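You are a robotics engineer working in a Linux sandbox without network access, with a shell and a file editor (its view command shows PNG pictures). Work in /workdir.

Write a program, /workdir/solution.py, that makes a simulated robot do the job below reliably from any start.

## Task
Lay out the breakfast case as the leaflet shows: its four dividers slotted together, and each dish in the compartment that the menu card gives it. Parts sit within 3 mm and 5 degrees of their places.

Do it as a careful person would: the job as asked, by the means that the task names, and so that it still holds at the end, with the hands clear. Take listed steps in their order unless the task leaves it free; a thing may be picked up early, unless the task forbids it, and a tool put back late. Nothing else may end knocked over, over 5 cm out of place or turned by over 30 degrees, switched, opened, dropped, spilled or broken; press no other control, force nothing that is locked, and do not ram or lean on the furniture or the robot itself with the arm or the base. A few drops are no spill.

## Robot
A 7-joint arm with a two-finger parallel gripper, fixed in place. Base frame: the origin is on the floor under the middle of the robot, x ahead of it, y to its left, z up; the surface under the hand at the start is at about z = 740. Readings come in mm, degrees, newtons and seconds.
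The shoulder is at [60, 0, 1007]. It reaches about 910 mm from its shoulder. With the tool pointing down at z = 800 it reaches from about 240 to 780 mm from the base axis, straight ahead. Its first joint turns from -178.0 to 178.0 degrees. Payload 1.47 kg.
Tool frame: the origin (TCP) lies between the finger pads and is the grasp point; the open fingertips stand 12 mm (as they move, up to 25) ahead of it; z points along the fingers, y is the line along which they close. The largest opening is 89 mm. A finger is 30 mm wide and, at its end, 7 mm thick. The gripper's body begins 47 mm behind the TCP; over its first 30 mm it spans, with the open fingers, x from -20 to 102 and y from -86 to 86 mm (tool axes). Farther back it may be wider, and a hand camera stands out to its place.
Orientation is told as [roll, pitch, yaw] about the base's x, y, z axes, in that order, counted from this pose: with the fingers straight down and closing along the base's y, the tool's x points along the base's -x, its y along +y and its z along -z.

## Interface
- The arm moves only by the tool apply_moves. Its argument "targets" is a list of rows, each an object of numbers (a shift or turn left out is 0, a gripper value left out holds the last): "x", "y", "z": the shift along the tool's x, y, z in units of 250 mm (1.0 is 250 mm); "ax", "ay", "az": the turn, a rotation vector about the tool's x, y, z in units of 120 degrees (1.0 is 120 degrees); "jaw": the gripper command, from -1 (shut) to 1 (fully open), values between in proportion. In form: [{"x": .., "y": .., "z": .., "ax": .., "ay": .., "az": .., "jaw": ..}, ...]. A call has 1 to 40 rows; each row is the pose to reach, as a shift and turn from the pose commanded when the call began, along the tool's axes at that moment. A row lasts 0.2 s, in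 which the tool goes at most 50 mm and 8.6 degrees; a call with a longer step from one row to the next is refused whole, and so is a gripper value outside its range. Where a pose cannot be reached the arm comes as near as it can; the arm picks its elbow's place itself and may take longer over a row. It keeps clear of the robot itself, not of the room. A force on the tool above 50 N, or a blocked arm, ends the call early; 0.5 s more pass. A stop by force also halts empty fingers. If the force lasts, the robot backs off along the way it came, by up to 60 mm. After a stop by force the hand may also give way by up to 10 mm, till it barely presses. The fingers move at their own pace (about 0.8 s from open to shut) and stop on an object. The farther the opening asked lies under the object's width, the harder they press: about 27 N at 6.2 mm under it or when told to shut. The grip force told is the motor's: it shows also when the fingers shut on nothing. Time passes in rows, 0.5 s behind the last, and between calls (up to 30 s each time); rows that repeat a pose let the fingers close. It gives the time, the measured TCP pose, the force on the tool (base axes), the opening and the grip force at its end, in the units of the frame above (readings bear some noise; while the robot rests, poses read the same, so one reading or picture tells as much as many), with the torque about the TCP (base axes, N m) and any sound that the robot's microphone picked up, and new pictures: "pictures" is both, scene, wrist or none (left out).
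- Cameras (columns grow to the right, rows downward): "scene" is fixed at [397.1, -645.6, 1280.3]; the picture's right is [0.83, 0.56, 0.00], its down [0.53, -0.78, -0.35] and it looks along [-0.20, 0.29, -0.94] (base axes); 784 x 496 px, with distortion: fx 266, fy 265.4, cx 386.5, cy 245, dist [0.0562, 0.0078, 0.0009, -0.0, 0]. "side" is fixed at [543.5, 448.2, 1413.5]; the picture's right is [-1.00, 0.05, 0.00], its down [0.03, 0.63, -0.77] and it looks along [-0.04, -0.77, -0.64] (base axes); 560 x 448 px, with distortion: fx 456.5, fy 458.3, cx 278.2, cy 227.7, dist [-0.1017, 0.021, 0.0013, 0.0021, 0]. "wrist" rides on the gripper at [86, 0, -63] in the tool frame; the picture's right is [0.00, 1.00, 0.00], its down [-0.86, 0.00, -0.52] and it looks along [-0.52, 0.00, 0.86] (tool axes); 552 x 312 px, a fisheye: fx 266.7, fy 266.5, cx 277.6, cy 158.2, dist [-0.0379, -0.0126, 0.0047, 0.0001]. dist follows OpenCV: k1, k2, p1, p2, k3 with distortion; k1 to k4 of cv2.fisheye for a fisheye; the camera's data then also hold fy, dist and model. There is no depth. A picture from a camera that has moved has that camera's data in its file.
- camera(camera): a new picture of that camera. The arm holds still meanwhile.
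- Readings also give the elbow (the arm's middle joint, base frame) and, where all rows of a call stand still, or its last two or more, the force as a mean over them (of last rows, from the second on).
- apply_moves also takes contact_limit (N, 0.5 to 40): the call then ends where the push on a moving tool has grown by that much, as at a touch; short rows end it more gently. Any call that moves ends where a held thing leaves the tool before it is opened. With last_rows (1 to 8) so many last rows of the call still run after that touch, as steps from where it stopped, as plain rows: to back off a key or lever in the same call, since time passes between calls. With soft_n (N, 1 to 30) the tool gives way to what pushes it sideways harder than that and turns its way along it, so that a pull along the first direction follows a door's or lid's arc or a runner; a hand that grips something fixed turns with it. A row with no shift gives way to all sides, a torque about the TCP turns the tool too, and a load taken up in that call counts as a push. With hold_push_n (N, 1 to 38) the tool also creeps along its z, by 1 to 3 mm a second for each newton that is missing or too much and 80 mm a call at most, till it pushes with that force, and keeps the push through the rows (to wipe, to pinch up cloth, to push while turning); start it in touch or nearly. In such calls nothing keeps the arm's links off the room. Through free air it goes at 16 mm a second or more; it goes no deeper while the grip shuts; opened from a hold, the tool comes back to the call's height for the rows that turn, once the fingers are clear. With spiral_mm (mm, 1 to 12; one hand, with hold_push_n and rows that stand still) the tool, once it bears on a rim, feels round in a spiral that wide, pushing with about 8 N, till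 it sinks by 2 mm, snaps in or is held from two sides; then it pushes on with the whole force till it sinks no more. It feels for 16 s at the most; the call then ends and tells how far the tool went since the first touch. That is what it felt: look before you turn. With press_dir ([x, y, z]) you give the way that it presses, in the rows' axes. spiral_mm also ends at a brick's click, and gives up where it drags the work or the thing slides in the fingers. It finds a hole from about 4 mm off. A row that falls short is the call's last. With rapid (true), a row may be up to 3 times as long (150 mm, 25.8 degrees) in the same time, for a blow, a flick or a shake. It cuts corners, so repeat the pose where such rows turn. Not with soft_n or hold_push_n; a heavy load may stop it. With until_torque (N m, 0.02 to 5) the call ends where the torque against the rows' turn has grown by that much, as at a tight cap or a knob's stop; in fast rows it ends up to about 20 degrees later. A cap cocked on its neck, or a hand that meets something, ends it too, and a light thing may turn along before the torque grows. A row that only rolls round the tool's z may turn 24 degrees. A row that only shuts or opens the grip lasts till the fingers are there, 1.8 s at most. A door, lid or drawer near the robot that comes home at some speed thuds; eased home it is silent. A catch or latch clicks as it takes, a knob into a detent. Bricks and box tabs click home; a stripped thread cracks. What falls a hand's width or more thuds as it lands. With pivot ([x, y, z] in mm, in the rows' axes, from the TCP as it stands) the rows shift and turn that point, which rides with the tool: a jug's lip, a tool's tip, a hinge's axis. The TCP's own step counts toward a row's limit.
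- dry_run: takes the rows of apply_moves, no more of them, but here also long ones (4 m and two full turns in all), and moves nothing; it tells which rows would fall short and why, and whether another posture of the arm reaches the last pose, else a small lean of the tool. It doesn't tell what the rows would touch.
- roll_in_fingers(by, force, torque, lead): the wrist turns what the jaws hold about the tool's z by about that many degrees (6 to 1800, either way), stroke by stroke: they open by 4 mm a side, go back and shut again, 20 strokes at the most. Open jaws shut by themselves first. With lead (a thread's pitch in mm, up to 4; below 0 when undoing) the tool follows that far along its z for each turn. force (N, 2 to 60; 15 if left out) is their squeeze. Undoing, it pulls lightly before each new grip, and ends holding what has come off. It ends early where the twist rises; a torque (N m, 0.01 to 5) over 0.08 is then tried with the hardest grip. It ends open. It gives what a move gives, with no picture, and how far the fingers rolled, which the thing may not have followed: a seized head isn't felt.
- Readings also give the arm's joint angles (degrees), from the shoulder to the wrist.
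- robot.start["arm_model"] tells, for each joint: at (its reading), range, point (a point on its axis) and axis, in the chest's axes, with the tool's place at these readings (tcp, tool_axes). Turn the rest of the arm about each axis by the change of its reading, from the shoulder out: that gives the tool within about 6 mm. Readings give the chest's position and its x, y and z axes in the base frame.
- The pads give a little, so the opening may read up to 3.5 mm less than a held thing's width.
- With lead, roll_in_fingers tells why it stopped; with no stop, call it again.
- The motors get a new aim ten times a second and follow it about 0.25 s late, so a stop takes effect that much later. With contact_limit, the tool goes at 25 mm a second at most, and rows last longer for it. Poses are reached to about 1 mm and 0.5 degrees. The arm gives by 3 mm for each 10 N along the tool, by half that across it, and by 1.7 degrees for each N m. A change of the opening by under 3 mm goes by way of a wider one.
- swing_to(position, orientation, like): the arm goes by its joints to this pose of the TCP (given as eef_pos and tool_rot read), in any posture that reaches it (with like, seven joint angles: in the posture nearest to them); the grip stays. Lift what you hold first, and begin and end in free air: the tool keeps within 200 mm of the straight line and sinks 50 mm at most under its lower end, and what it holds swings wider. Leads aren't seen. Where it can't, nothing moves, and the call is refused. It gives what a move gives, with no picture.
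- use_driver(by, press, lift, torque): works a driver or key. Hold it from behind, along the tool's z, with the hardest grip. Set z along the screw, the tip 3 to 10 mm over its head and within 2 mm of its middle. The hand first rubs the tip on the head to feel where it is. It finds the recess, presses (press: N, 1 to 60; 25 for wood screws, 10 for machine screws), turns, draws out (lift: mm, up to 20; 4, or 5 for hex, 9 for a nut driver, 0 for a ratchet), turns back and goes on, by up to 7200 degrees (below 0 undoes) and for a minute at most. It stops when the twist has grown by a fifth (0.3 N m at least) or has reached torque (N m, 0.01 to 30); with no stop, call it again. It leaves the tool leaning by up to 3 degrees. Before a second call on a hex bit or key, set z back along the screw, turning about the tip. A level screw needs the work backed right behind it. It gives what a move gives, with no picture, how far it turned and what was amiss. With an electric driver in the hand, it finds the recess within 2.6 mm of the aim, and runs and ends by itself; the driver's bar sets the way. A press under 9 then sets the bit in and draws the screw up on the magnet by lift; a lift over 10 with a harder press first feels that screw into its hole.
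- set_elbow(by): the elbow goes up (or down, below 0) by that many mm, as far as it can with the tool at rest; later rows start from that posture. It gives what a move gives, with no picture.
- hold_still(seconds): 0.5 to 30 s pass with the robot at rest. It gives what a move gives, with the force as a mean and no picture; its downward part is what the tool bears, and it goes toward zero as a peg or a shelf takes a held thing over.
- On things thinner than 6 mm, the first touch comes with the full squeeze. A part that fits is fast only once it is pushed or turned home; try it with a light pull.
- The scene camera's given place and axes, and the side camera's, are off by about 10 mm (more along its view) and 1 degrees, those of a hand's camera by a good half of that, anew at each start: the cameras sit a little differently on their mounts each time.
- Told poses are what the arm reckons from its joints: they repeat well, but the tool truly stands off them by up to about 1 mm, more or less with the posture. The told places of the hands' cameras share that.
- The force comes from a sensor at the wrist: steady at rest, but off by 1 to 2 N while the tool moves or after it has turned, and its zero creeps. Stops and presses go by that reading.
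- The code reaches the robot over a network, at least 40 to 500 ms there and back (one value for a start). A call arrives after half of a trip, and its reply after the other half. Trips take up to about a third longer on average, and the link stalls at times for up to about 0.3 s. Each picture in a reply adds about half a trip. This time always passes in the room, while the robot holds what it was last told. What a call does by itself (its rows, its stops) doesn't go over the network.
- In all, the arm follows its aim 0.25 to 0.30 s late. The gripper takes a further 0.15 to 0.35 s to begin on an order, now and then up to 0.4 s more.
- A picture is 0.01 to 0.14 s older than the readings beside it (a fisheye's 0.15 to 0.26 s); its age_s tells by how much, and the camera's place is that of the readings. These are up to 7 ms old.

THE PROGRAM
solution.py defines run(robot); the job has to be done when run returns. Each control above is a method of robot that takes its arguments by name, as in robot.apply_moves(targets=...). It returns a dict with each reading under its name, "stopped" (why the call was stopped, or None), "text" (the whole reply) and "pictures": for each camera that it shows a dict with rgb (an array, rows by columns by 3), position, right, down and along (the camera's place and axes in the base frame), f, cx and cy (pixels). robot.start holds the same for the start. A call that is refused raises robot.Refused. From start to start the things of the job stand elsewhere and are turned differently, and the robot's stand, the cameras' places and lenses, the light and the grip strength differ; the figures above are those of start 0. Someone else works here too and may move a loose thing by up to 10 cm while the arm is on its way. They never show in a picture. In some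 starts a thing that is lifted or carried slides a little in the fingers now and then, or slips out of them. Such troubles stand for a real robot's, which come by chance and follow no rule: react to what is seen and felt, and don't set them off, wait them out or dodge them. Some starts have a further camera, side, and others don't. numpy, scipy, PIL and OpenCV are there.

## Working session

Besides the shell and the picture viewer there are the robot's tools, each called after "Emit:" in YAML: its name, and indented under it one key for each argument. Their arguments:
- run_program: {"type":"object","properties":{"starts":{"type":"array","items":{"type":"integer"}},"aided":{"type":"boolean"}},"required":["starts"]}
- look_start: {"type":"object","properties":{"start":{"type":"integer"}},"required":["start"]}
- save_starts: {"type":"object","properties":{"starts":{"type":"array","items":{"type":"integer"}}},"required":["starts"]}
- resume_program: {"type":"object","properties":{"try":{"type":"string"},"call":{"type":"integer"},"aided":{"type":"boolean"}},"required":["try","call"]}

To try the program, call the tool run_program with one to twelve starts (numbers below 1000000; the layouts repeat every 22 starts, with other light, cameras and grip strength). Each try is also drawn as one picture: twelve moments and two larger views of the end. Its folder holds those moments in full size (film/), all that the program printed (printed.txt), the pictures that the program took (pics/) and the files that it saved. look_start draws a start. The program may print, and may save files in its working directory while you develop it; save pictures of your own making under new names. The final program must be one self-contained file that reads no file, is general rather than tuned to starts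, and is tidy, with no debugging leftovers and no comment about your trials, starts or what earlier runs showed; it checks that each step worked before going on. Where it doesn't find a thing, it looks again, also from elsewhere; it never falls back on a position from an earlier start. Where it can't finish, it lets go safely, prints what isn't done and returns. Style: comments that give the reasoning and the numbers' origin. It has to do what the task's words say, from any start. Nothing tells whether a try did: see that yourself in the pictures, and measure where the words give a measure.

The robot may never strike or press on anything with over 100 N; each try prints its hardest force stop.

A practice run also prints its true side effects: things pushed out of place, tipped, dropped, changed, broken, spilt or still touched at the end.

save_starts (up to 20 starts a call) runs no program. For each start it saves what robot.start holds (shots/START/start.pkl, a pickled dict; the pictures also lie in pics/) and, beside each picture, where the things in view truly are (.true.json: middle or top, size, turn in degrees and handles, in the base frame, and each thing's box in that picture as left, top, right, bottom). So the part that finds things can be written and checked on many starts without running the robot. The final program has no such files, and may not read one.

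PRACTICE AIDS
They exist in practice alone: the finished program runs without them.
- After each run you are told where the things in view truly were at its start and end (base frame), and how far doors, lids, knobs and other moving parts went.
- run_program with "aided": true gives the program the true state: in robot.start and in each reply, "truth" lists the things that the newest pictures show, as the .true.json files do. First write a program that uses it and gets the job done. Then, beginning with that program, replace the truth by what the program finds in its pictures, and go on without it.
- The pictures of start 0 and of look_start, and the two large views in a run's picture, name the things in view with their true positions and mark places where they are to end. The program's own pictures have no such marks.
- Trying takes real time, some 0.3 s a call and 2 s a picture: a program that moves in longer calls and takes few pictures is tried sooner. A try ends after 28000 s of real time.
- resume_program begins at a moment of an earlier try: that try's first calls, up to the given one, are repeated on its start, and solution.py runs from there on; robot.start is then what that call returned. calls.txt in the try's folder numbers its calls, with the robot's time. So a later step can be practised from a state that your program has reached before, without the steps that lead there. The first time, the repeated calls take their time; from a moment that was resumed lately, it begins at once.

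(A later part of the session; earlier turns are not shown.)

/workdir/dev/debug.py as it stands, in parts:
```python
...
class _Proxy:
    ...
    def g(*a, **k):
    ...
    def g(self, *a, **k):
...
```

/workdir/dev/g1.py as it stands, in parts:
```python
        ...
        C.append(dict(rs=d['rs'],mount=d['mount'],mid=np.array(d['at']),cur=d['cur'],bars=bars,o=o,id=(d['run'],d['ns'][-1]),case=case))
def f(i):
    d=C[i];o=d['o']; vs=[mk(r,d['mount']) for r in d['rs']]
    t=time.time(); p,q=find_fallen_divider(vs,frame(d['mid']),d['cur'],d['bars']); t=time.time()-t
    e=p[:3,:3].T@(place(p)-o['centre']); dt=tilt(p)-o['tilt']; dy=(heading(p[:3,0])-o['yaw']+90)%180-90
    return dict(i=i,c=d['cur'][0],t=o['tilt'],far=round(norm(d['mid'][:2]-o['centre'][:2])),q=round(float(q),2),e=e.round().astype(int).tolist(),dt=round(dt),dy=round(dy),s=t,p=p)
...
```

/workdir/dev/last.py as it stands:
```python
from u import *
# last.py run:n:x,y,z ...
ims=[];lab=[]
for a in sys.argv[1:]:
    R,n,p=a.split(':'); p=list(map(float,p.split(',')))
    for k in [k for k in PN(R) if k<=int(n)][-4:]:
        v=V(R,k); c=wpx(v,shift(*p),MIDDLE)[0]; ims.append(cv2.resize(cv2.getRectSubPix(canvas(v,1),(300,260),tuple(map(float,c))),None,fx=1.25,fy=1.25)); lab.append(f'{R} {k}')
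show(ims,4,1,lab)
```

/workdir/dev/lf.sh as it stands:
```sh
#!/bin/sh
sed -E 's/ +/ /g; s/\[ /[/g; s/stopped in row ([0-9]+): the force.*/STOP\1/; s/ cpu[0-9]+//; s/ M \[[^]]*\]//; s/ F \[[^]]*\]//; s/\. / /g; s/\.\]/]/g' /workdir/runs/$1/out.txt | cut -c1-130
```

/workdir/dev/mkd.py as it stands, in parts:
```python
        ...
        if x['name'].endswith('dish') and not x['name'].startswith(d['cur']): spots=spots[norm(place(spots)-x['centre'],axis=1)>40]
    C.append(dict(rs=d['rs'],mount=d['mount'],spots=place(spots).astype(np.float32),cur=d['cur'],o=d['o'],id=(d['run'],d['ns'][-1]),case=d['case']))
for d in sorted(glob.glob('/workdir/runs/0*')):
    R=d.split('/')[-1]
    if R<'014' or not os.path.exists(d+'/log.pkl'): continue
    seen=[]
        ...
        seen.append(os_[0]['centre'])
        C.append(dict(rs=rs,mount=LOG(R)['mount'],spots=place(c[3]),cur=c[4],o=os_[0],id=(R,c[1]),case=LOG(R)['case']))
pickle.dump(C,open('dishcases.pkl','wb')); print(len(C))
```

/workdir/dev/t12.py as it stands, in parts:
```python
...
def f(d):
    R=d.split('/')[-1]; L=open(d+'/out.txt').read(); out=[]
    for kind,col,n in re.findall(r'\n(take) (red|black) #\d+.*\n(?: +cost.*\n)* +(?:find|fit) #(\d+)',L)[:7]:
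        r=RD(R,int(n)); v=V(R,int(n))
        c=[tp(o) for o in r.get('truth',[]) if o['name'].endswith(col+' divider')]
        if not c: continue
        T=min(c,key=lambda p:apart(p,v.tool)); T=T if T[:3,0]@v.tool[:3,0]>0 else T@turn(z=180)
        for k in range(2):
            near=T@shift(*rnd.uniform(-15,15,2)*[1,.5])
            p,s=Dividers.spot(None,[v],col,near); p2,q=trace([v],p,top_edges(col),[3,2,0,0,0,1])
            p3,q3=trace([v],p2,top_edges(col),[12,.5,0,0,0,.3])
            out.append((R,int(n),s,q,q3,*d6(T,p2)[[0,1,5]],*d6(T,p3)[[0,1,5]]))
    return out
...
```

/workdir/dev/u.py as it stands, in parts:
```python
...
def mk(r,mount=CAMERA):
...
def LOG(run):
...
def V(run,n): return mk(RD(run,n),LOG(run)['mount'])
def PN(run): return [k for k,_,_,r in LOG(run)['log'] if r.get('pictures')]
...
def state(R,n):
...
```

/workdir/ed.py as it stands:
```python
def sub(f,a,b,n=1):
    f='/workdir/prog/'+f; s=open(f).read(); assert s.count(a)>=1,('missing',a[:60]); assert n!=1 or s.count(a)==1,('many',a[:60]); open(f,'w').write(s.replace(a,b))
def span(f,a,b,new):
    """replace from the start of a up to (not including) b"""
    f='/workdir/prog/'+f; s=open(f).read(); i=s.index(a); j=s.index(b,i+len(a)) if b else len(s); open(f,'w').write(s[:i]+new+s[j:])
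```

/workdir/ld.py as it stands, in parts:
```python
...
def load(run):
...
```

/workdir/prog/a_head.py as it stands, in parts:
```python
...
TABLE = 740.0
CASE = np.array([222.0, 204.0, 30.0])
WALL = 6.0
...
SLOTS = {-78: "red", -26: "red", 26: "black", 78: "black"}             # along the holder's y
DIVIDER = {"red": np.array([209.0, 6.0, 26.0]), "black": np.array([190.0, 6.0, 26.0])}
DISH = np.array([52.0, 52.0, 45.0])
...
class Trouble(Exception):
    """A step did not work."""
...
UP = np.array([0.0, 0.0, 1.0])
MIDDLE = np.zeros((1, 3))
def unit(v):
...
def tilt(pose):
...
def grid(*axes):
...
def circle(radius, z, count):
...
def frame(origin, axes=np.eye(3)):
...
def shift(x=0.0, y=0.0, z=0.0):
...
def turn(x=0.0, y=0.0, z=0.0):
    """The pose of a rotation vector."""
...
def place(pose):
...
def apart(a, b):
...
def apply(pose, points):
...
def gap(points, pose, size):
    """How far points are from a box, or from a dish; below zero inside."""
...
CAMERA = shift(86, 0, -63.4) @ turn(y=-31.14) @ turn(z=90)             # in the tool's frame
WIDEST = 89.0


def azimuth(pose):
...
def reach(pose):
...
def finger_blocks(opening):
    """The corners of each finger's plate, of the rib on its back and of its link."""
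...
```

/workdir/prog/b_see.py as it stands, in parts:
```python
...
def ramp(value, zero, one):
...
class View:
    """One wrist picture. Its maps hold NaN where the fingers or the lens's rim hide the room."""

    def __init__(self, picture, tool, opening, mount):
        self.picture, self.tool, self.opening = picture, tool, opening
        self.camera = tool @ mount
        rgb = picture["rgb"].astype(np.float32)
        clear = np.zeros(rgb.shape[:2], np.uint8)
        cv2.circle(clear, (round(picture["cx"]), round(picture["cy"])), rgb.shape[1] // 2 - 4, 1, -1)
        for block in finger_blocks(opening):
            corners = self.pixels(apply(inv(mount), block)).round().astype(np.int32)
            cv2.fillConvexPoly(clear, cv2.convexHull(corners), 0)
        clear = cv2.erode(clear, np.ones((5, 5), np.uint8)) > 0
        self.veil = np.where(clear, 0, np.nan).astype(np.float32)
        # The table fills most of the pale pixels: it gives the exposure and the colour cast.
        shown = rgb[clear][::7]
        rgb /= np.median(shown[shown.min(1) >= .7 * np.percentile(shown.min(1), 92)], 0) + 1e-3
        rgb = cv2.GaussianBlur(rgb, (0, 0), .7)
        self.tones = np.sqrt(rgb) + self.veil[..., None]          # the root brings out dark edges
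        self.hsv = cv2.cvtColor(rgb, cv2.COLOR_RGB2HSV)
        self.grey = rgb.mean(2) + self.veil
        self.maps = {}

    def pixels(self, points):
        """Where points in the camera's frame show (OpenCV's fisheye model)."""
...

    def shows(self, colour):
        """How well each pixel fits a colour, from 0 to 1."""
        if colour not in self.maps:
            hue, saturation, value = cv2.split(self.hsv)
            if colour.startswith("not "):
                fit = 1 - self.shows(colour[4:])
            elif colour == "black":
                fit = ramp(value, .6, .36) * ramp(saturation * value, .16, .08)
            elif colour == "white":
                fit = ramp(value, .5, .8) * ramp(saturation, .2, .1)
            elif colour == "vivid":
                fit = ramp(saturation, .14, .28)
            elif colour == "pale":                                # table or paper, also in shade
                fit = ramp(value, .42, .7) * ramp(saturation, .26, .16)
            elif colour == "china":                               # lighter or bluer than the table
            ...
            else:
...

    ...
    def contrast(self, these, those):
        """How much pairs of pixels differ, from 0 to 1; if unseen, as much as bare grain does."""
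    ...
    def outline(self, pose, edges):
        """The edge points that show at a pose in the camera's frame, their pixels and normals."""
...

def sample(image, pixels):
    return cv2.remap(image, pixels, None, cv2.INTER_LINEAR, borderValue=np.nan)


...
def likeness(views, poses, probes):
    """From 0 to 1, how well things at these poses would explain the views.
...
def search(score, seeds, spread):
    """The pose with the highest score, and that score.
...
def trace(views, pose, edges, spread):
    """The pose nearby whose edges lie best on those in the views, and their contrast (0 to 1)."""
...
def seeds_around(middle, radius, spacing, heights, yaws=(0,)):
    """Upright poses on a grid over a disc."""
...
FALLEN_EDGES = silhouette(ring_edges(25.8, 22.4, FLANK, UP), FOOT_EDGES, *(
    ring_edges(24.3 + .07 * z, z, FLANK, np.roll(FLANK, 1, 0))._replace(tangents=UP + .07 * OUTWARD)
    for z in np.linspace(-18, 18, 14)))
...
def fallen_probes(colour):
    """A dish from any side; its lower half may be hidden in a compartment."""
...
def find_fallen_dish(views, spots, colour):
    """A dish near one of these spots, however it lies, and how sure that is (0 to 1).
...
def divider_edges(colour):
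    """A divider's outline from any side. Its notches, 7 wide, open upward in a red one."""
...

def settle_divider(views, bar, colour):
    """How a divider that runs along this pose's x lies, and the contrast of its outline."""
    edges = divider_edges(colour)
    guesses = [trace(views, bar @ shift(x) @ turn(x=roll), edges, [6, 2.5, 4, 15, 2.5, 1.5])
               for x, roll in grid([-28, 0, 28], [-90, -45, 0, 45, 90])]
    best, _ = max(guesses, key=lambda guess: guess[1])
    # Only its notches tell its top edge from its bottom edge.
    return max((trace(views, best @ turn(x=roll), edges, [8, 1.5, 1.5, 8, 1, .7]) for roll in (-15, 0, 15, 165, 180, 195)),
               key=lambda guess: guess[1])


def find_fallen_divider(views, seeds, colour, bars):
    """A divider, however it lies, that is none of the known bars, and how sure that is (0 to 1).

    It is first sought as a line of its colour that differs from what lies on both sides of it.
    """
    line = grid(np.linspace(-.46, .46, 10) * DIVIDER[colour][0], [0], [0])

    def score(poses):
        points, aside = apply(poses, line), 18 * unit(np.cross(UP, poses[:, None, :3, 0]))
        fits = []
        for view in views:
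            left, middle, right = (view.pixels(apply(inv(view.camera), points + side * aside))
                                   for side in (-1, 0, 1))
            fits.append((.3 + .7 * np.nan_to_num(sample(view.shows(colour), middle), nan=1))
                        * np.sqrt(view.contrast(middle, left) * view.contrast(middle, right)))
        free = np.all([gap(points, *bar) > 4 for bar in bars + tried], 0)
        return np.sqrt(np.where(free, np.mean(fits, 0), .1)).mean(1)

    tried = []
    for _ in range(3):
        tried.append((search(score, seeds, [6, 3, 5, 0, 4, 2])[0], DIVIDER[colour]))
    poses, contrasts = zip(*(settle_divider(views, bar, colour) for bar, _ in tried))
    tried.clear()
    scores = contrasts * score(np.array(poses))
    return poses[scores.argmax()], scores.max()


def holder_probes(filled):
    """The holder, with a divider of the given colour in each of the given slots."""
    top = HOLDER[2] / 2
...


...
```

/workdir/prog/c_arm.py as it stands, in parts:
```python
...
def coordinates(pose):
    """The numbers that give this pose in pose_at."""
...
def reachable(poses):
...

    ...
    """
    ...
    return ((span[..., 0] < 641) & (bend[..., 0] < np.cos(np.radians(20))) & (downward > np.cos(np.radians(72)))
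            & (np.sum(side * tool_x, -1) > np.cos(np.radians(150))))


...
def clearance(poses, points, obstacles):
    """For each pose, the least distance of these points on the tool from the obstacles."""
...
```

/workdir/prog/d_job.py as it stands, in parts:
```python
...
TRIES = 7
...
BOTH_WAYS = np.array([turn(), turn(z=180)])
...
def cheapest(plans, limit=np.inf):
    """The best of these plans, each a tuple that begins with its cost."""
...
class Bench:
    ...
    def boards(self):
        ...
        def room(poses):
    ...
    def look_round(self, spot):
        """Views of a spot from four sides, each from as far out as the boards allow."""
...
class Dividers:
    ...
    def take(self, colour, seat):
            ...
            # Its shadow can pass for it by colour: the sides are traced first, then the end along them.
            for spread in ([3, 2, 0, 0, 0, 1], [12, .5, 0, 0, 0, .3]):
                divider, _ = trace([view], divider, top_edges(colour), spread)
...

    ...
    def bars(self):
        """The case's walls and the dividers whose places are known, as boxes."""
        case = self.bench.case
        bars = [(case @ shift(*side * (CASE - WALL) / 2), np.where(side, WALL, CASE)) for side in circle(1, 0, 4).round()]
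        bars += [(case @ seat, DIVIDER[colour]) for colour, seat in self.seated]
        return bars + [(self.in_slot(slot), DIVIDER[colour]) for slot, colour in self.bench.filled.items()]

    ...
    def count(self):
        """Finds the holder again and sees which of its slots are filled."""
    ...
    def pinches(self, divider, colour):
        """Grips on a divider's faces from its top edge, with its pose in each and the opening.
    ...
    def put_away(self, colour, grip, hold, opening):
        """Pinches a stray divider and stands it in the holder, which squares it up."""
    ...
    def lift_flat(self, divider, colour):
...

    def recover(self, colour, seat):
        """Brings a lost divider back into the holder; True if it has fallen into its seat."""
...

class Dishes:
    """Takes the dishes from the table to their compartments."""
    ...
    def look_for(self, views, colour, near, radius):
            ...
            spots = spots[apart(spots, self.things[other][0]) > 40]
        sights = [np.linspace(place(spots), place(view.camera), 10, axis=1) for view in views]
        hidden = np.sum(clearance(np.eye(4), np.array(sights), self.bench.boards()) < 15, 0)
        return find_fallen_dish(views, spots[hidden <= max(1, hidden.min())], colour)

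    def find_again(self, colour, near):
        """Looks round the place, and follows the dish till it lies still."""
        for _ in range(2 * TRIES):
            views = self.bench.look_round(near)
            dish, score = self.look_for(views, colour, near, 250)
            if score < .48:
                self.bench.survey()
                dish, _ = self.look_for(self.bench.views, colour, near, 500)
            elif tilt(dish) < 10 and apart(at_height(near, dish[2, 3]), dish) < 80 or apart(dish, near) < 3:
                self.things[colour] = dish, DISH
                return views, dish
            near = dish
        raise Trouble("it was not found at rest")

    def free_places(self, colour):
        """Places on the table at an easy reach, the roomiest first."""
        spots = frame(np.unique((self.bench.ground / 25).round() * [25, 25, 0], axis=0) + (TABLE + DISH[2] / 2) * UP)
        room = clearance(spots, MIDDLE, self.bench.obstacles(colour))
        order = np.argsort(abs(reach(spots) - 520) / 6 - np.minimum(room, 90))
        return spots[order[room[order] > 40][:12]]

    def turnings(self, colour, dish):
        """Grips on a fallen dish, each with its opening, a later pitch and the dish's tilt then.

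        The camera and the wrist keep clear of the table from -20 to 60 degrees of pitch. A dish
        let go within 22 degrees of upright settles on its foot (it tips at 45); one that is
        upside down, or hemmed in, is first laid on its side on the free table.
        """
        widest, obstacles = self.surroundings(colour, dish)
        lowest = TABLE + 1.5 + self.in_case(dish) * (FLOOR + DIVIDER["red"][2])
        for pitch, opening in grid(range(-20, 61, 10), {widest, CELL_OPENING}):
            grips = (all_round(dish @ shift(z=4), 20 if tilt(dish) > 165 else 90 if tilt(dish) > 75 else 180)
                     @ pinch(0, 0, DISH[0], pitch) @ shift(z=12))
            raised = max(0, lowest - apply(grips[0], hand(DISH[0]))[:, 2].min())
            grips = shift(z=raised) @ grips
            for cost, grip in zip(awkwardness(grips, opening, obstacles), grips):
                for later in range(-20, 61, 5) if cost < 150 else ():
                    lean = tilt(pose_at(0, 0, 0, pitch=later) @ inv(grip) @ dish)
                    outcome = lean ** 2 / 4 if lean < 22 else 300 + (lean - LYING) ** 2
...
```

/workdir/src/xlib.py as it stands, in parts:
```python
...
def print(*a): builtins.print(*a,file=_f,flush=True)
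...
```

```bash
cd /workdir && python3 - <<'E'
from ed import *
sub('d_job.py','for spread in ([3, 2, 0, 0, 0, 1], [12','for spread in ([3, 3, 0, 0, 0, 2], [12')
sub('b_see.py','''        for block in finger_blocks(opening):
            corners = self.pixels(apply(inv(mount), block)).round().astype(np.int32)
            cv2.fillConvexPoly(clear, cv2.convexHull(corners), 0)
        clear = cv2.erode(clear, np.ones((5, 5), np.uint8)) > 0
''','''        clear = cv2.erode(clear & self.beside(apply(tool, block) for block in finger_blocks(opening)),
                          np.ones((5, 5), np.uint8)) > 0
''')
sub('b_see.py','''    def shows(self, colour):
''','''    def beside(self, blocks):
        """A map that is 0 where these blocks show, each given by its corners, and 1 elsewhere."""
        clear = np.ones(self.picture["rgb"].shape[:2], np.uint8)
        for block in blocks:
            corners = self.pixels(apply(inv(self.camera), block)).round().astype(np.int32)
            cv2.fillConvexPoly(clear, cv2.convexHull(corners), 0)
        return clear

    def shows(self, colour):
''')
span('b_see.py','def settle_divider','def holder_probes','''def settle_divider(views, bar, colour):
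    """How a divider that runs along this pose's x lies, and the contrast of its outline."""
    def best(poses, spread):
        # Only its notches tell top from bottom; where they are hidden, upright is the likelier.
        return max((trace(views, pose, edges, spread) for pose in poses),
                   key=lambda guess: guess[1] + .03 * min(guess[0][2, 2], 0))

    edges = divider_edges(colour)
    starts = [bar @ shift(x) @ turn(x=roll) for x, roll in grid([-28, 0, 28], [-90, -45, 0, 45, 90])]
    bar, _ = best(starts, [6, 2.5, 4, 15, 2.5, 1.5])
    return best([bar @ turn(x=roll) for roll in (-15, 0, 15, 165, 180, 195)], [8, 1.5, 1.5, 8, 1, .7])


def find_fallen_divider(views, near, colour, bars):
    """A divider near this pose that is none of the known bars, and how sure that is (0 to 1).

    It is first sought as a line of its colour that differs from what lies on both sides of it.
    """
    line = grid(np.linspace(-.46, .46, 10) * DIVIDER[colour][0], [0], [0])

    def score(poses, known):
        points, aside = apply(poses, line), 18 * unit(np.cross(UP, poses[:, None, :3, 0]))
        fits = []
        for view in views:
            left, middle, right = (view.pixels(apply(inv(view.camera), points + side * aside))
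                                   for side in (-1, 0, 1))
            fits.append((.3 + .7 * np.nan_to_num(sample(view.shows(colour), middle), nan=1))
                        * np.sqrt(view.contrast(middle, left) * view.contrast(middle, right)))
        free = np.all([gap(points, *bar) > 4 for bar in known], 0)
        return np.sqrt(np.where(free, np.mean(fits, 0), .1)).mean(1)

    def unexplained(pose):
        """The share of its outline that lies off the known bars: over half for a real one."""
        outlines = [view.outline(inv(view.camera) @ pose, divider_edges(colour))[1] for view in views]
        return np.hstack([[[0]], *(sample(clear, at[None]) for clear, at in zip(clears, outlines) if len(at))]).mean()

    # From the table up to the top of one that stands on the case's rim.
    seeds = seeds_around(place(near), 130, 9, TABLE + np.array([6, 20, 34, 48]), range(0, 180, 5))
    tried = []
    for _ in range(3):
        bar, _ = search(lambda poses: score(poses, bars + tried), seeds, [6, 3, 5, 0, 4, 2])
        tried.append((bar, DIVIDER[colour]))
    poses, contrasts = zip(*(settle_divider(views, bar, colour) for bar, _ in tried))
    # The lens bends a bar, so it is drawn in eight pieces.
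    pieces = [apply(pose, grid([x, x + 1], [-4, 4], [-4, 4]) * (size + 2) / 8) for pose, size in bars for x in range(-4, 4)]
    clears = [view.beside(pieces) for view in views]
    scores = contrasts * score(np.array(poses), bars) * ramp(np.array(list(map(unexplained, poses))), 0, .5)
    return poses[scores.argmax()], scores.max()


''')
sub('d_job.py','''        bars = [(case @ shift(*side * (CASE - WALL) / 2), np.where(side, WALL, CASE)) for side in circle(1, 0, 4).round()]
''','''        bars = [(case @ turn(z=90 * side) @ shift(y=(CASE[1 - side % 2] - WALL) / 2),
                 np.array([CASE[side % 2], WALL, CASE[2]])) for side in range(4)]
''')
E
cd dev; python3 t12.py | grep -v "start107\|015_start88" | tail -4
python3 - <<'E'
s=open('g1.py').read()
s=s.replace("def f(i):","for d in C: d['bars']=[(p@turn(z=90),s[[1,0,2]]) if s[1]>s[0] else (p,s) for p,s in d['bars']]\ndef f(i):",1)
open('g1.py','w').write(s)
E
timeout 570 python3 g1.py
```

```text
018_start127 267 [0.95, 0.6, 0.75, -12.67, 1.06, -0.74, -0.59, 0.85, -0.71]
018_start127 267 [0.95, 0.6, 0.75, -12.69, 1.07, -0.74, -0.66, 0.86, -0.7]
018_start127 309 [0.94, 0.57, 0.71, -18.36, 0.77, 0.35, -0.27, 0.57, 0.83]
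018_start127 309 [0.94, 0.57, 0.58, -23.33, -1.81, -2.34, -23.38, -1.93, -2.52]
good 51 of 72 time 11 [0.49, 0.5, 0.56, 0.56, 0.56, 0.57, 0.57, 0.58, 0.58, 0.58, 0.58, 0.58, 0.59, 0.59, 0.59, 0.59, 0.59, 0.6, 0.6, 0.6, 0.6, 0.61, 0.61, 0.62, 0.62, 0.62, 0.62, 0.62, 0.63, 0.63, 0.63, 0.63, 0.64, 0.64, 0.64, 0.65, 0.66, 0.66, 0.66, 0.67, 0.67, 0.68, 0.68, 0.68, 0.68, 0.68, 0.68, 0.69, 0.7, 0.7, 0.7]
0 r 7 24 0.52 [0, 7, -6] 22 -1
9 r 7 23 0.52 [2, -6, -6] 17 0
16 b 90 157 0.47 [-2, 1, -2] -3 8
17 b 90 319 0.31 [-301, -46, -7] -77 -13
18 b 90 301 0.54 [-320, -40, -33] -59 -14
19 b 90 330 0.17 [-312, -40, 5] -66 -13
22 r 90 113 0.44 [14, 12, -22] 60 0
23 r 90 182 0.41 [-31, -3, 23] -34 8
26 r 90 189 0.38 [3, -19, -7] 0 -6
36 r 17 118 0.07 [-19, -223, 11] -7 85
37 r 17 194 0.42 [64, -1, -6] -12 1
38 r 17 217 0.38 [49, 1, 4] -13 2
42 b 4 11 0.41 [-2, -3, 24] 12 0
45 b 4 243 0.27 [9, -40, 76] 53 -5
46 b 4 175 0.25 [12, -57, 63] 40 1
58 b 19 276 0.28 [-218, 128, 70] 141 16
59 b 19 233 0.2 [-217, -144, 0] -11 16
60 b 19 80 0.69 [16, 2, 19] 69 -2
61 b 19 25 0.67 [16, 0, 19] 77 -2
66 b 19 3 0.62 [0, 2, -2] 142 0
70 b 20 258 0.27 [33, -274, -138] 4 64
```

```bash
cd /workdir && python3 - <<'E'
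from ed import *
span('d_job.py','''    def recover(self, colour, seat):''','''class Dishes:''','''    def find_again(self, colour, near):
        """Looks round the place, then round the case and the holder.

        A clear view of a divider scores over .54. A fainter one is followed up, and is believed
        if it shows in the same place again.
        """
        for near in (near, self.bench.case, self.bench.holder):
            for _ in range(3):
                divider, score = find_fallen_divider(self.bench.look_round(near), near, colour, self.bars())
                if score > (.42 if apart(divider, near) < 6 else .54):
                    return divider
                if score < .35:
                    break
                near = divider
        raise Trouble("it was not found")

    def recover(self, colour, seat):
        """Brings a lost divider back into the holder; True if it has fallen into its seat."""
        near = self.arm.pose
        self.count()
        for _ in range(TRIES):
            if len(self.bench.filled) + len(self.seated) >= len(SLOTS):
                return False
            divider = self.find_again(colour, near)
            ends = divider @ BOTH_WAYS @ shift(90)
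            if apart(ends, self.bench.case @ seat @ shift(90)).min() < 4 and tilt(divider) < 10:
                return True
            if plans := list(self.pinches(divider, colour)):
                self.put_away(colour, *cheapest(plans))
                near = self.arm.pose
                self.count()
            else:
                self.lift_flat(divider, colour)
                near = self.arm.pose
        raise Trouble("it could not be brought back into the holder")


''')
E
cd dev; sed -i 's/\[3,2,0,0,0,1\]/[3,3,0,0,0,2]/' t12.py;  python3 t12.py | grep -v "start107\|015_start88" | tail -8; for s in 115 123 128; do echo == $s; ./lf.sh 018_start$s | grep -v "^ find \|^ trace\|^ fit\|look_round\|let_go" | awk '/not found at rest|out of reach/&&!n{n=NR} {a[NR]=$0} END{for(i=n;a[i]!~/DROP/;i--); for(j=i;j<i+16;j++)print a[j]; print "..."; for(j=n-3;j<=n;j++)print a[j]}'; done
```

```text
018_start127 115 [0.99, 0.7, 0.76, -2.3, 0.56, -0.23, -1.72, 0.53, -0.23]
018_start127 115 [0.99, 0.71, 0.76, -2.32, 0.57, -0.2, -1.7, 0.57, -0.19]
018_start127 227 [0.97, 0.6, 0.73, -12.57, 0.65, -0.43, -1.05, 0.62, -0.56]
018_start127 227 [0.97, 0.59, 0.73, -12.58, 0.66, -0.48, -1.14, 0.63, -0.55]
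018_start127 267 [0.95, 0.63, 0.73, -21.55, 1.74, -0.34, -0.62, 1.11, -0.4]
018_start127 267 [0.95, 0.63, 0.73, -21.56, 1.67, -0.27, -0.59, 1.13, -0.4]
018_start127 309 [0.94, 0.58, 0.7, -18.36, 0.76, 0.37, -0.29, 0.6, 0.82]
018_start127 309 [0.94, 0.58, 0.7, -18.27, 0.84, 0.37, -0.3, 0.59, 0.71]
== 115
 TROUBLE in set_down DROP
lay white #483 [3, 577, 865, -20, 0, 0]
recover white #483 [3, 577, 865, -20, 0, 0]
 find_fallen_dish #494 [647 57 766] t88 q0.49 white dis err [-1.6 -0.8 -2.1] tilt 87
 find_fallen_dish #505 [801 158 814] t91 q0.45 
survey #505 [11, 543, 930, -130, 0, 0]
 find_fallen_dish #524 [649 56 767] t85 q0.68 white dis err [-1.8 0.1 0.8] tilt 87
 find_fallen_dish #535 [793 165 823] t70 q0.50 
 find_fallen_dish #546 [782 140 809] t11 q0.41 
survey #546 [17, 694, 930, -131, 0, 0]
 find_fallen_dish #561 [788 151 784] t24 q0.53 
 find_fallen_dish #571 [795 154 776] t31 q0.43 
survey #571 [8, 691, 930, 131, 0, 0]
 find_fallen_dish #590 [649 57 767] t81 q0.67 white dis err [-1.3 0.1 1.9] tilt 87
 find_fallen_dish #601 [797 159 813] t67 q0.50 
 find_fallen_dish #612 [799 157 804] t180 q0.43 
...
 find_fallen_dish #802 [791 154 776] t81 q0.41 
survey #802 [8, 690, 930, 131, 0, 0]
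 find_fallen_dish #821 [649 57 767] t81 q0.68 white dis err [-1.3 0.2 2.1] tilt 87
 TROUBLE in recover it was not found at rest
== 123
 TROUBLE in set_down DROP
lay white #533 [0, 567, 865, 31, 0, 0]
recover white #533 [0, 567, 865, 31, 0, 0]
 find_fallen_dish #544 [723 -19 775] t61 q0.47 white dis err [-11 -1 0.3] tilt 87
survey #544 [5, 520, 930, -130, 0, 0]
 find_fallen_dish #563 [219 -55 812] t40 q0.46 
 #564 t1232 [211.0, 14.5, 935.0] w 88.8 OUTOFREACH
lay white #564 [5, 152, 935, -107, 0, 2]
recover white #564 [5, 152, 935, -107, 0, 2]
 #565 t1233 [211.2, 14.2, 935.3] w 88.8 OUTOFREACH
lay white #565 [5, 152, 935, -107, 0, 2]
recover white #565 [5, 152, 935, -107, 0, 2]
 #566 t1234 [211.2, 14.2, 935.2] w 88.8 OUTOFREACH
lay white #566 [5, 152, 935, -107, 0, 2]
recover white #566 [5, 152, 935, -107, 0, 2]
 #567 t1235 [211.2, 14.2, 935.2] w 88.8 OUTOFREACH
...
 find_fallen_dish #882 [724 -17 772] t56 q0.45 white dis err [-8.6 1.3 0.1] tilt 87
survey #882 [-6, 620, 930, 130, 0, 0]
 find_fallen_dish #897 [802 -119 783] t21 q0.54 
 TROUBLE in recover it was not found at rest
== 128
 TROUBLE in set_down DROP
lay pink #488 [-42, 652, 865, 0, 0, 0]
recover pink #488 [-42, 652, 865, 0, 0, 0]
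 find_fallen_dish #500 [482 -486 765] t87 q0.58 pink dish err [0.1 -0.1 0.3] tilt 87
 find_fallen_dish #510 [481 -487 764] t90 q0.55 pink dish err [1.1 -0.1 -1.8] tilt 87
turn_up pink #510 [-44, 596, 930, -130, 0, 0]
 #514 t1214 [486.0, -482.2, 773.4] w 70.3 
put #515 [-49, 644, 774, -92, 0, -20]
 #518 t1226 [241.3, -477.1, 769.2] w 50.4 STOP16
 find_fallen_dish #530 [246 -476 763] t180 q0.46 pink dish err [0.2 0.2 0.3] tilt 180
survey #530 [-74, 465, 930, 129, 0, 0]
 find_fallen_dish #549 [243 -480 758] t69 q0.43 pink dish err [6.5 -0.3 2.7] tilt 180
 find_fallen_dish #560 [246 -476 763] t180 q0.46 pink dish err [-0.1 0 0.4] tilt 180
survey #560 [-75, 467, 930, 129, 0, 0]
 find_fallen_dish #575 [246 -476 762] t180 q0.47 pink dish err [0.4 -0.1 1 ] tilt 180
 find_fallen_dish #586 [246 -476 763] t180 q0.45 pink dish err [-0.1 0 0.4] tilt 180
...
 find_fallen_dish #897 [246 -476 763] t180 q0.45 pink dish err [-0.2 -0 0.2] tilt 180
survey #897 [-75, 465, 930, 129, 0, 0]
 find_fallen_dish #912 [243 -478 759] t180 q0.49 pink dish err [3.4 -1.8 4 ] tilt 180
 TROUBLE in recover it was not found at rest
```

```bash
cd /workdir/dev && python3 last.py 018_start128:510:481,-487,764 018_start128:530:246,-476,763 018_start123:544:727,-21,765 018_start115:535:649,56,765
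```

```text
(no output)
```

View /workdir/v/a.png

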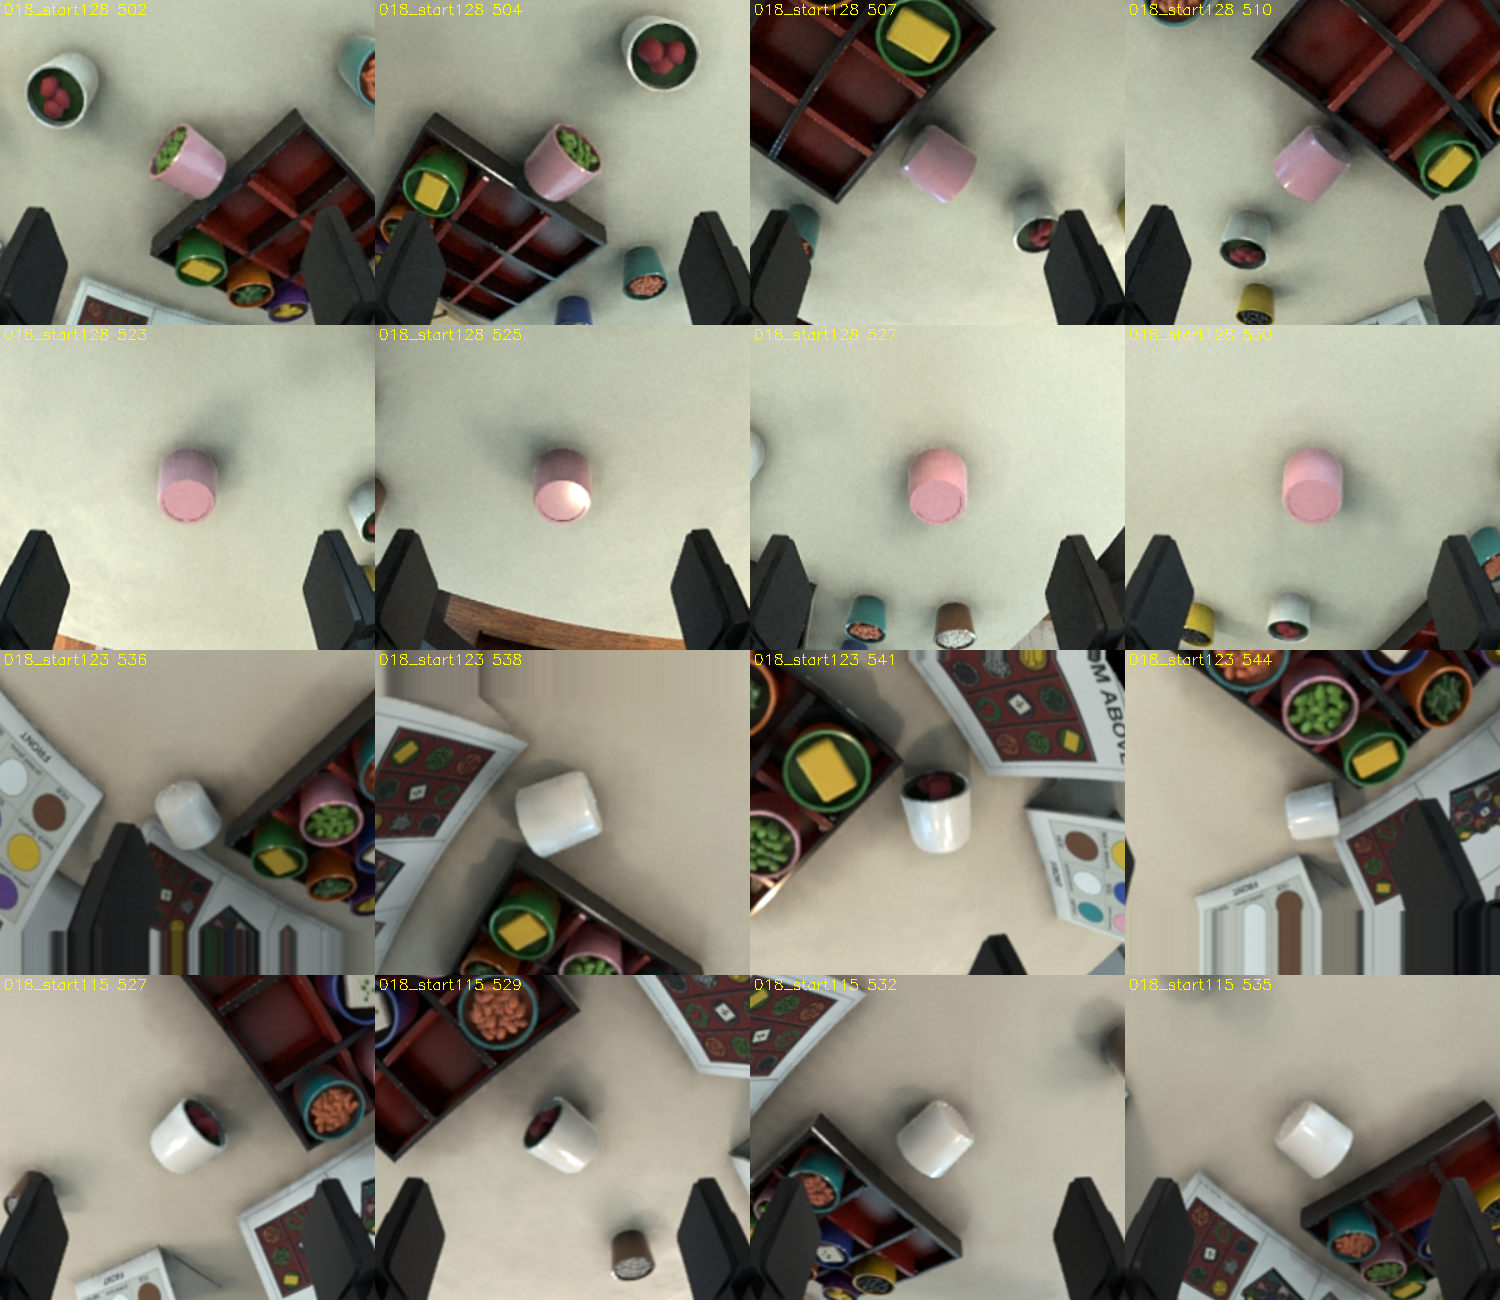

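```bash
cd /workdir/dev && cat > g6.py <<'E'
from u import *
R='018_start128'
c=[c for c in LOG(R)['calls'] if c[1]==510][0]; vs=[V(R,n) for n in [k for k in PN(R) if k<=510][-4:]]
p,q=find_fallen_dish(vs,c[3].astype(float),'pink'); print(p.round(2),q)
b,dv,ds=state(R,510); b.things['pink']=p,DISH
for pl in sorted(ds.turnings('pink',p),key=lambda x:x[0])[:5]: print(round(pl[0]),coordinates(pl[1]).round(),pl[2:],place(inv(p)@pl[1]).round(1))
for k,_,kw,r in LOG(R)['log']:
    if 511<=k<=521: print(k,r['eef_pos'],r['tool_rot'],r['gripper_width'],r['wrist_force'],(r['stopped'] or '')[:40],[l for l in r['text'].split('\n') if 'heard' in l or 'sound' in l])
E
python3 g6.py
```

```text
[[   0.     -0.68    0.73  480.64]
 [  -0.      0.73    0.68 -487.26]
 [  -1.     -0.      0.    763.84]
 [   0.      0.      0.      1.  ]] 0.5457864531915784
79 [-49. 643. 773. -92.  -0. -20.] (np.float64(70.0), 60, np.float64(9.988643292476208)) [-9.6 -0.   7.5]
108 [-49. 643. 773. -92.  -0. -20.] (np.float64(70.0), 55, np.float64(14.988643292476214)) [-9.6 -0.   7.5]
123 [-49. 643. 773. -92.  -0. -20.] (np.float64(59.0), 60, np.float64(9.988643292476208)) [-9.6 -0.   7.5]
138 [-49. 644. 774. -92.   0. -10.] (np.float64(70.0), 60, np.float64(19.988643292476183)) [-10.1  -0.    5.8]
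149 [-49. 643. 773. -92.  -0. -20.] (np.float64(70.0), 50, np.float64(19.988643292476223)) [-9.6 -0.   7.5]
511 [486.8, -481.8, 864.7] [-0.1, -20.0, -136.8] 70.3 [0.3, 0.1, 0.2]  []
512 [486.4, -482.0, 864.7] [-0.1, -20.1, -136.8] 70.3 [0.3, 0.0, 0.0]  []
513 [485.8, -482.2, 824.1] [-0.1, -20.1, -136.8] 70.3 [0.0, 0.2, 0.0]  []
514 [486.0, -482.2, 773.4] [-0.1, -20.0, -136.8] 70.3 [-0.2, -0.2, 0.5]  []
515 [486.0, -482.1, 773.6] [-0.1, -20.0, -136.8] 50.4 [0.1, -0.1, 0.0]  []
516 [486.2, -481.3, 865.2] [-0.2, -20.0, -136.8] 50.4 [0.3, -0.1, -1.0]  []
517 [242.4, -477.2, 810.6] [0.2, 59.9, -167.9] 50.4 [-0.7, -0.4, -0.9]  []
518 [241.3, -477.1, 769.2] [0.0, 59.9, -168.1] 50.4 [-0.2, 0.1, 0.9] stopped in row 16: the force on the tool []
519 [241.3, -477.1, 769.2] [0.0, 59.9, -168.1] 69.5 [-0.1, -0.3, -0.3]  []
520 [241.4, -476.5, 865.0] [0.0, 59.8, -168.1] 69.5 [0.0, -0.2, -0.1]  []
521 [278.1, -410.9, 930.4] [-0.2, -0.1, -113.4] 88.4 [0.2, -0.2, -0.3]  []
```

```bash
cd /workdir && python3 - <<'E'
from ed import *
sub('b_see.py','''    """One wrist picture. Its maps hold NaN where the fingers or the lens's rim hide the room."""

    def __init__(self, picture, tool, opening, mount):''','''    """One wrist picture. Its maps hold NaN at the lens's rim, the fingers and any ignored boxes."""

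    def __init__(self, picture, tool, opening, mount, ignored=()):''')
sub('b_see.py','''        clear = cv2.erode(clear & self.beside(apply(tool, block) for block in finger_blocks(opening)),
                          np.ones((5, 5), np.uint8)) > 0
''','''        clear &= self.beside([apply(tool, block) for block in finger_blocks(opening)] + pieces(ignored))
        clear = cv2.erode(clear, np.ones((5, 5), np.uint8)) > 0
''')
sub('b_see.py','''def sample(image, pixels):''','''def pieces(boxes):
    """Boxes cut into small blocks, as the lens bends their long edges; with a margin of 1 mm."""
    return [apply(pose, grid([x, x + 1], [y, y + 1], [-4, 4]) * (size + 2) / 8)
            for pose, size in boxes for x, y in grid(range(-4, 4), range(-4, 4))]


def sample(image, pixels):''')
span('b_see.py','    # The lens bends a bar','    scores = contrasts * score(np','''    clears = [view.beside(pieces(bars)) for view in views]
''')
sub('d_job.py','''        sights = [np.linspace(place(spots), place(view.camera), 10, axis=1) for view in views]
        hidden = np.sum(clearance(np.eye(4), np.array(sights), self.bench.boards()) < 15, 0)
        return find_fallen_dish(views, spots[hidden <= max(1, hidden.min())], colour)
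''','''        # The boards' paper and the robot's base could pass for a white dish.
        spots = spots[(reach(spots) > NEAREST) & (clearance(spots, MIDDLE, self.bench.boards()) > 10)]
        sheets = [(pose @ shift(z=size[2] / 2), size * [1, 1, 0]) for pose, size in self.bench.boards()]
        views = [View(view.picture, view.tool, view.opening, self.arm.mount, sheets) for view in views]
        return find_fallen_dish(views, spots, colour)
''')
sub('a_head.py','WIDEST = 89.0\n','WIDEST = 89.0\nNEAREST = 185.0                   # the least reach from the shoulder\n')
sub('c_arm.py','''            & (np.sum(side * tool_x, -1) > np.cos(np.radians(150))))''','''            & (np.sum(side * tool_x, -1) > np.cos(np.radians(150))) & (norm(flange[..., :2], axis=-1) > NEAREST))''')
E
cd dev; python3 - <<'E'
s=open('mkd.py').read()
i=s.index("    sight=["); j=s.index("\n",i)
s=s[:i]+"    B=[d['things'][n] for n in('leaflet','menu card')]"+s[j:]
s=s.replace("case=d['case'])","case=d['case'],boards=B)").replace("case=LOG(R)['case'])","case=LOG(R)['case'],boards=[LOG(R)['things'][n] for n in('leaflet','menu card')])").replace("if R<'014' or","if R<'014' or R[:3] in('019','020') or")
open('mkd.py','w').write(s)
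E
python3 mkd.py; cat > f12.py <<'E'
from u import *
import u
from multiprocessing import Pool
C=pickle.load(open('dishcases.pkl','rb'))
got=[]; _t=trace
def tr(*a): r=_t(*a); got.append(r); return r
u.trace=tr
def views(d):
    sheets=[(p@shift(z=s[2]/2),s*[1,1,0]) for p,s in d['boards']]
    return [View(v.picture,v.tool,v.opening,d['mount'],sheets) for v in (mk(r,d['mount']) for r in d['rs'])]
def f(i):
    d=C[i]; got.clear(); spots=frame(d['spots'].astype(float)); spots=spots[(reach(spots)>NEAREST)&(clearance(spots,MIDDLE,d['boards'])>10)]
    vs=views(d); p,q=find_fallen_dish(vs,spots,d['cur']); P=np.array([g[0] for g in got])
    return (i,d['cur'],d['o']['tilt'],round(float(q),2),round(norm(place(p)-d['o']['centre'])),round(tilt(p)-d['o']['tilt'])),P,np.array([g[1] for g in got]),np.array([likeness(vs,P,[pr]) for pr in fallen_probes(d['cur'])]).T
if __name__=='__main__':
    with Pool(2) as P: R=P.map(f,list(map(int,sys.argv[1:])) or range(len(C)),1)
    pickle.dump(R,open('f12.pkl','wb')); R=[r[0] for r in R]
    print(len(R),[r for r in R if r[3]<.5 or r[4]>4 or abs(r[5])>9])
E
time python3 f12.py
```

```text
141
141 [(24, 'white', 180, 0.39, 5, -93), (29, 'pink', 87, 0.42, 13, -24), (70, 'white', 0, 0.55, 5, 0), (94, 'white', 87, 0.49, 1, -6), (130, 'white', 87, 0.48, 5, -3), (133, 'green', 0, 0.59, 3, 10), (138, 'pink', 180, 0.47, 1, 0), (139, 'pink', 180, 0.46, 0, 0)]
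real	5m10.330s
user	9m59.446s
sys	0m14.035s
```

```bash
cd /workdir/dev; cat > f13.py <<'E'
from u import *
C=pickle.load(open('dishcases.pkl','rb')); R=pickle.load(open('f12.pkl','rb'))
for w in ([.05,.05,.1],[.05,.05,.2],[.1,.1,.2],[.05,.05,.35]):
    out=[]
    for r,P,c,l in R:
        o=C[r[0]]['o']; a=(c*np.prod(l**.05,1)).argmax(); s=c*np.prod(l**w,1); b=s.argmax()
        if P[a][:3,2]@P[b][:3,2]<.97: out.append((r[0],r[1],r[2],round(float(s[b]),2),'d%d>%d'%(r[4],norm(place(P[b])-o['centre'])),'t%d>%d'%(tilt(P[a]),tilt(P[b])),round(float(P[a][:3,2]@P[b][:3,2]),1),'m%.2f>%.2f'%(l[a,2],l[b,2])))
    print(w,out)
print([(r[0],r[1],r[2],round(float(l[(c*np.prod(l**.05,1)).argmax(),2]),2)) for r,P,c,l in R if l[(c*np.prod(l**.05,1)).argmax(),2]<.6])
E
python3 f13.py
```

```text
[0.05, 0.05, 0.1] [(5, 'yellow', 87, 0.54, 'd1>3', 't82>58', -0.0, 'm0.11>0.58'), (138, 'pink', 180, 0.44, 'd1>3', 't180>92', 0.0, 'm0.27>0.80'), (139, 'pink', 180, 0.43, 'd0>3', 't180>91', 0.0, 'm0.27>0.77')]
[0.05, 0.05, 0.2] [(5, 'yellow', 87, 0.51, 'd1>3', 't82>58', -0.0, 'm0.11>0.58'), (88, 'green', 0, 0.64, 'd2>3', 't0>93', -0.1, 'm0.75>0.96'), (89, 'green', 0, 0.66, 'd3>4', 't0>95', -0.1, 'm0.79>0.98'), (138, 'pink', 180, 0.43, 'd1>3', 't180>92', 0.0, 'm0.27>0.80'), (139, 'pink', 180, 0.42, 'd0>3', 't180>91', 0.0, 'm0.27>0.77')]
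[0.1, 0.1, 0.2] [(5, 'yellow', 87, 0.51, 'd1>3', 't82>58', -0.0, 'm0.11>0.58'), (88, 'green', 0, 0.59, 'd2>3', 't0>93', -0.1, 'm0.75>0.96'), (89, 'green', 0, 0.61, 'd3>4', 't0>23', 0.9, 'm0.79>0.82'), (138, 'pink', 180, 0.42, 'd1>3', 't180>92', 0.0, 'm0.27>0.80'), (139, 'pink', 180, 0.41, 'd0>3', 't180>91', 0.0, 'm0.27>0.77')]
[0.05, 0.05, 0.35] [(5, 'yellow', 87, 0.48, 'd1>8', 't82>78', -0.1, 'm0.11>0.63'), (16, 'brown', 180, 0.46, 'd2>8', 't180>79', -0.2, 'm0.27>0.73'), (43, 'green', 87, 0.4, 'd2>5', 't86>80', -0.0, 'm0.27>0.81'), (88, 'green', 0, 0.63, 'd2>3', 't0>93', -0.1, 'm0.75>0.96'), (89, 'green', 0, 0.66, 'd3>4', 't0>95', -0.1, 'm0.79>0.98'), (107, 'yellow', 87, 0.45, 'd1>6', 't86>92', 0.0, 'm0.19>0.78'), (130, 'white', 87, 0.42, 'd5>10', 't83>20', -0.2, 'm0.50>0.89'), (138, 'pink', 180, 0.41, 'd1>3', 't180>92', 0.0, 'm0.27>0.80'), (139, 'pink', 180, 0.4, 'd0>3', 't180>91', 0.0, 'm0.27>0.77')]
[(5, 'yellow', 87, 0.11), (14, 'yellow', 87, 0.27), (16, 'brown', 180, 0.27), (17, 'green', 87, 0.55), (21, 'blue', 87, 0.58), (30, 'blue', 87, 0.6), (43, 'green', 87, 0.27), (46, 'pink', 87, 0.49), (52, 'green', 87, 0.53), (94, 'white', 87, 0.3), (107, 'yellow', 87, 0.19), (110, 'teal', 87, 0.27), (130, 'white', 87, 0.5), (138, 'pink', 180, 0.27), (139, 'pink', 180, 0.27)]
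```

```bash
cd /workdir/dev; cat > f14.py <<'E'
from f12 import *
R=pickle.load(open('f12.pkl','rb'))
def g(k):
    r,P,c,l=R[k]; d=C[r[0]]; vs=views(d); a=(c*np.prod(l**.05,1)).argmax(); p=P[a]
    f,cf=_t(vs,p@turn(y=180),FALLEN_EDGES,[2,2,2,5,5,0]); pr=fallen_probes(d['cur'])
    both=np.array([p,f]); m=likeness(vs,both,pr[2:]); A=likeness(vs,both,pr)
    return r[0],d['id'],r[1],round(tilt(p)),np.round([c[a],cf,*m,*A],2).tolist()
with Pool(2) as P: O=P.map(g,[k for k,r in enumerate(R) if 60<r[0][2]<120])
print(len(O))
for o in O:
    if o[4][3]>o[4][2]-.25 or o[4][1]>o[4][0]-.01 or '128' in o[1][0]: print(*o)
E
python3 f14.py
```

```text
multiprocessing.pool.RemoteTraceback: 
"""
Traceback (most recent call last):
  File "/workdir/dev/f14.py", line 5, in g
    f,cf=_t(vs,p@turn(y=180),FALLEN_EDGES,[2,2,2,5,5,0]); pr=fallen_probes(d['cur'])
         ^^
NameError: name '_t' is not defined
"""

The above exception was the direct cause of the following exception:

Traceback (most recent call last):
  File "/workdir/dev/f14.py", line 8, in <module>
    with Pool(2) as P: O=P.map(g,[k for k,r in enumerate(R) if 60<r[0][2]<120])
                         ~~~~~^^^^^^^^^^^^^^^^^^^^^^^^^^^^^^^^^^^^^^^^^^^^^^^^^
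NameError: name '_t' is not defined
```

```bash
cd /workdir/dev; sed -i 's/=_t(vs/=trace(vs/' f14.py; python3 f14.py
```

```text
71
5 ('012_start17', 240) yellow 83 [0.68, 0.64, 0.11, 0.13, 0.46, 0.44]
14 ('012_start70', 234) yellow 82 [0.7, 0.64, 0.27, 0.05, 0.61, 0.33]
17 ('012_start76', 136) green 86 [0.7, 0.61, 0.55, 0.32, 0.68, 0.51]
18 ('012_start76', 159) orange 86 [0.77, 0.7, 0.94, 0.89, 0.82, 0.74]
29 ('012_start77', 201) pink 63 [0.44, 0.48, 0.62, 0.27, 0.69, 0.44]
43 ('012_start84', 128) green 86 [0.62, 0.58, 0.27, 0.19, 0.54, 0.46]
46 ('012_start84', 196) pink 86 [0.61, 0.52, 0.49, 0.32, 0.62, 0.46]
51 ('012_start84', 306) brown 85 [0.64, 0.59, 1.01, 0.77, 0.86, 0.7]
52 ('015_start87', 253) green 86 [0.78, 0.74, 0.53, 0.69, 0.61, 0.61]
53 ('015_start87', 261) green 91 [0.72, 0.72, 0.82, 0.87, 0.62, 0.68]
90 ('017_start113', 284) orange 84 [0.75, 0.75, 1.02, 0.68, 0.84, 0.7]
94 ('017_start113', 480) white 81 [0.54, 0.49, 0.3, 0.61, 0.5, 0.62]
107 ('017_start116', 513) yellow 87 [0.69, 0.6, 0.19, 0.11, 0.53, 0.41]
110 ('017_start116', 580) teal 90 [0.71, 0.64, 0.27, 0.12, 0.6, 0.43]
122 ('018_start115', 494) white 89 [0.69, 0.58, 1.02, 0.81, 0.78, 0.64]
123 ('018_start115', 505) white 87 [0.67, 0.58, 1.02, 0.86, 0.76, 0.68]
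130 ('018_start123', 608) white 84 [0.53, 0.52, 0.5, 0.27, 0.57, 0.39]
131 ('018_start128', 365) green 88 [0.7, 0.6, 0.75, 0.12, 0.74, 0.38]
132 ('018_start128', 376) green 87 [0.72, 0.63, 0.91, 0.15, 0.8, 0.38]
136 ('018_start128', 500) pink 87 [0.6, 0.55, 0.99, 0.96, 0.66, 0.53]
137 ('018_start128', 510) pink 89 [0.66, 0.6, 1.01, 0.92, 0.65, 0.55]
```

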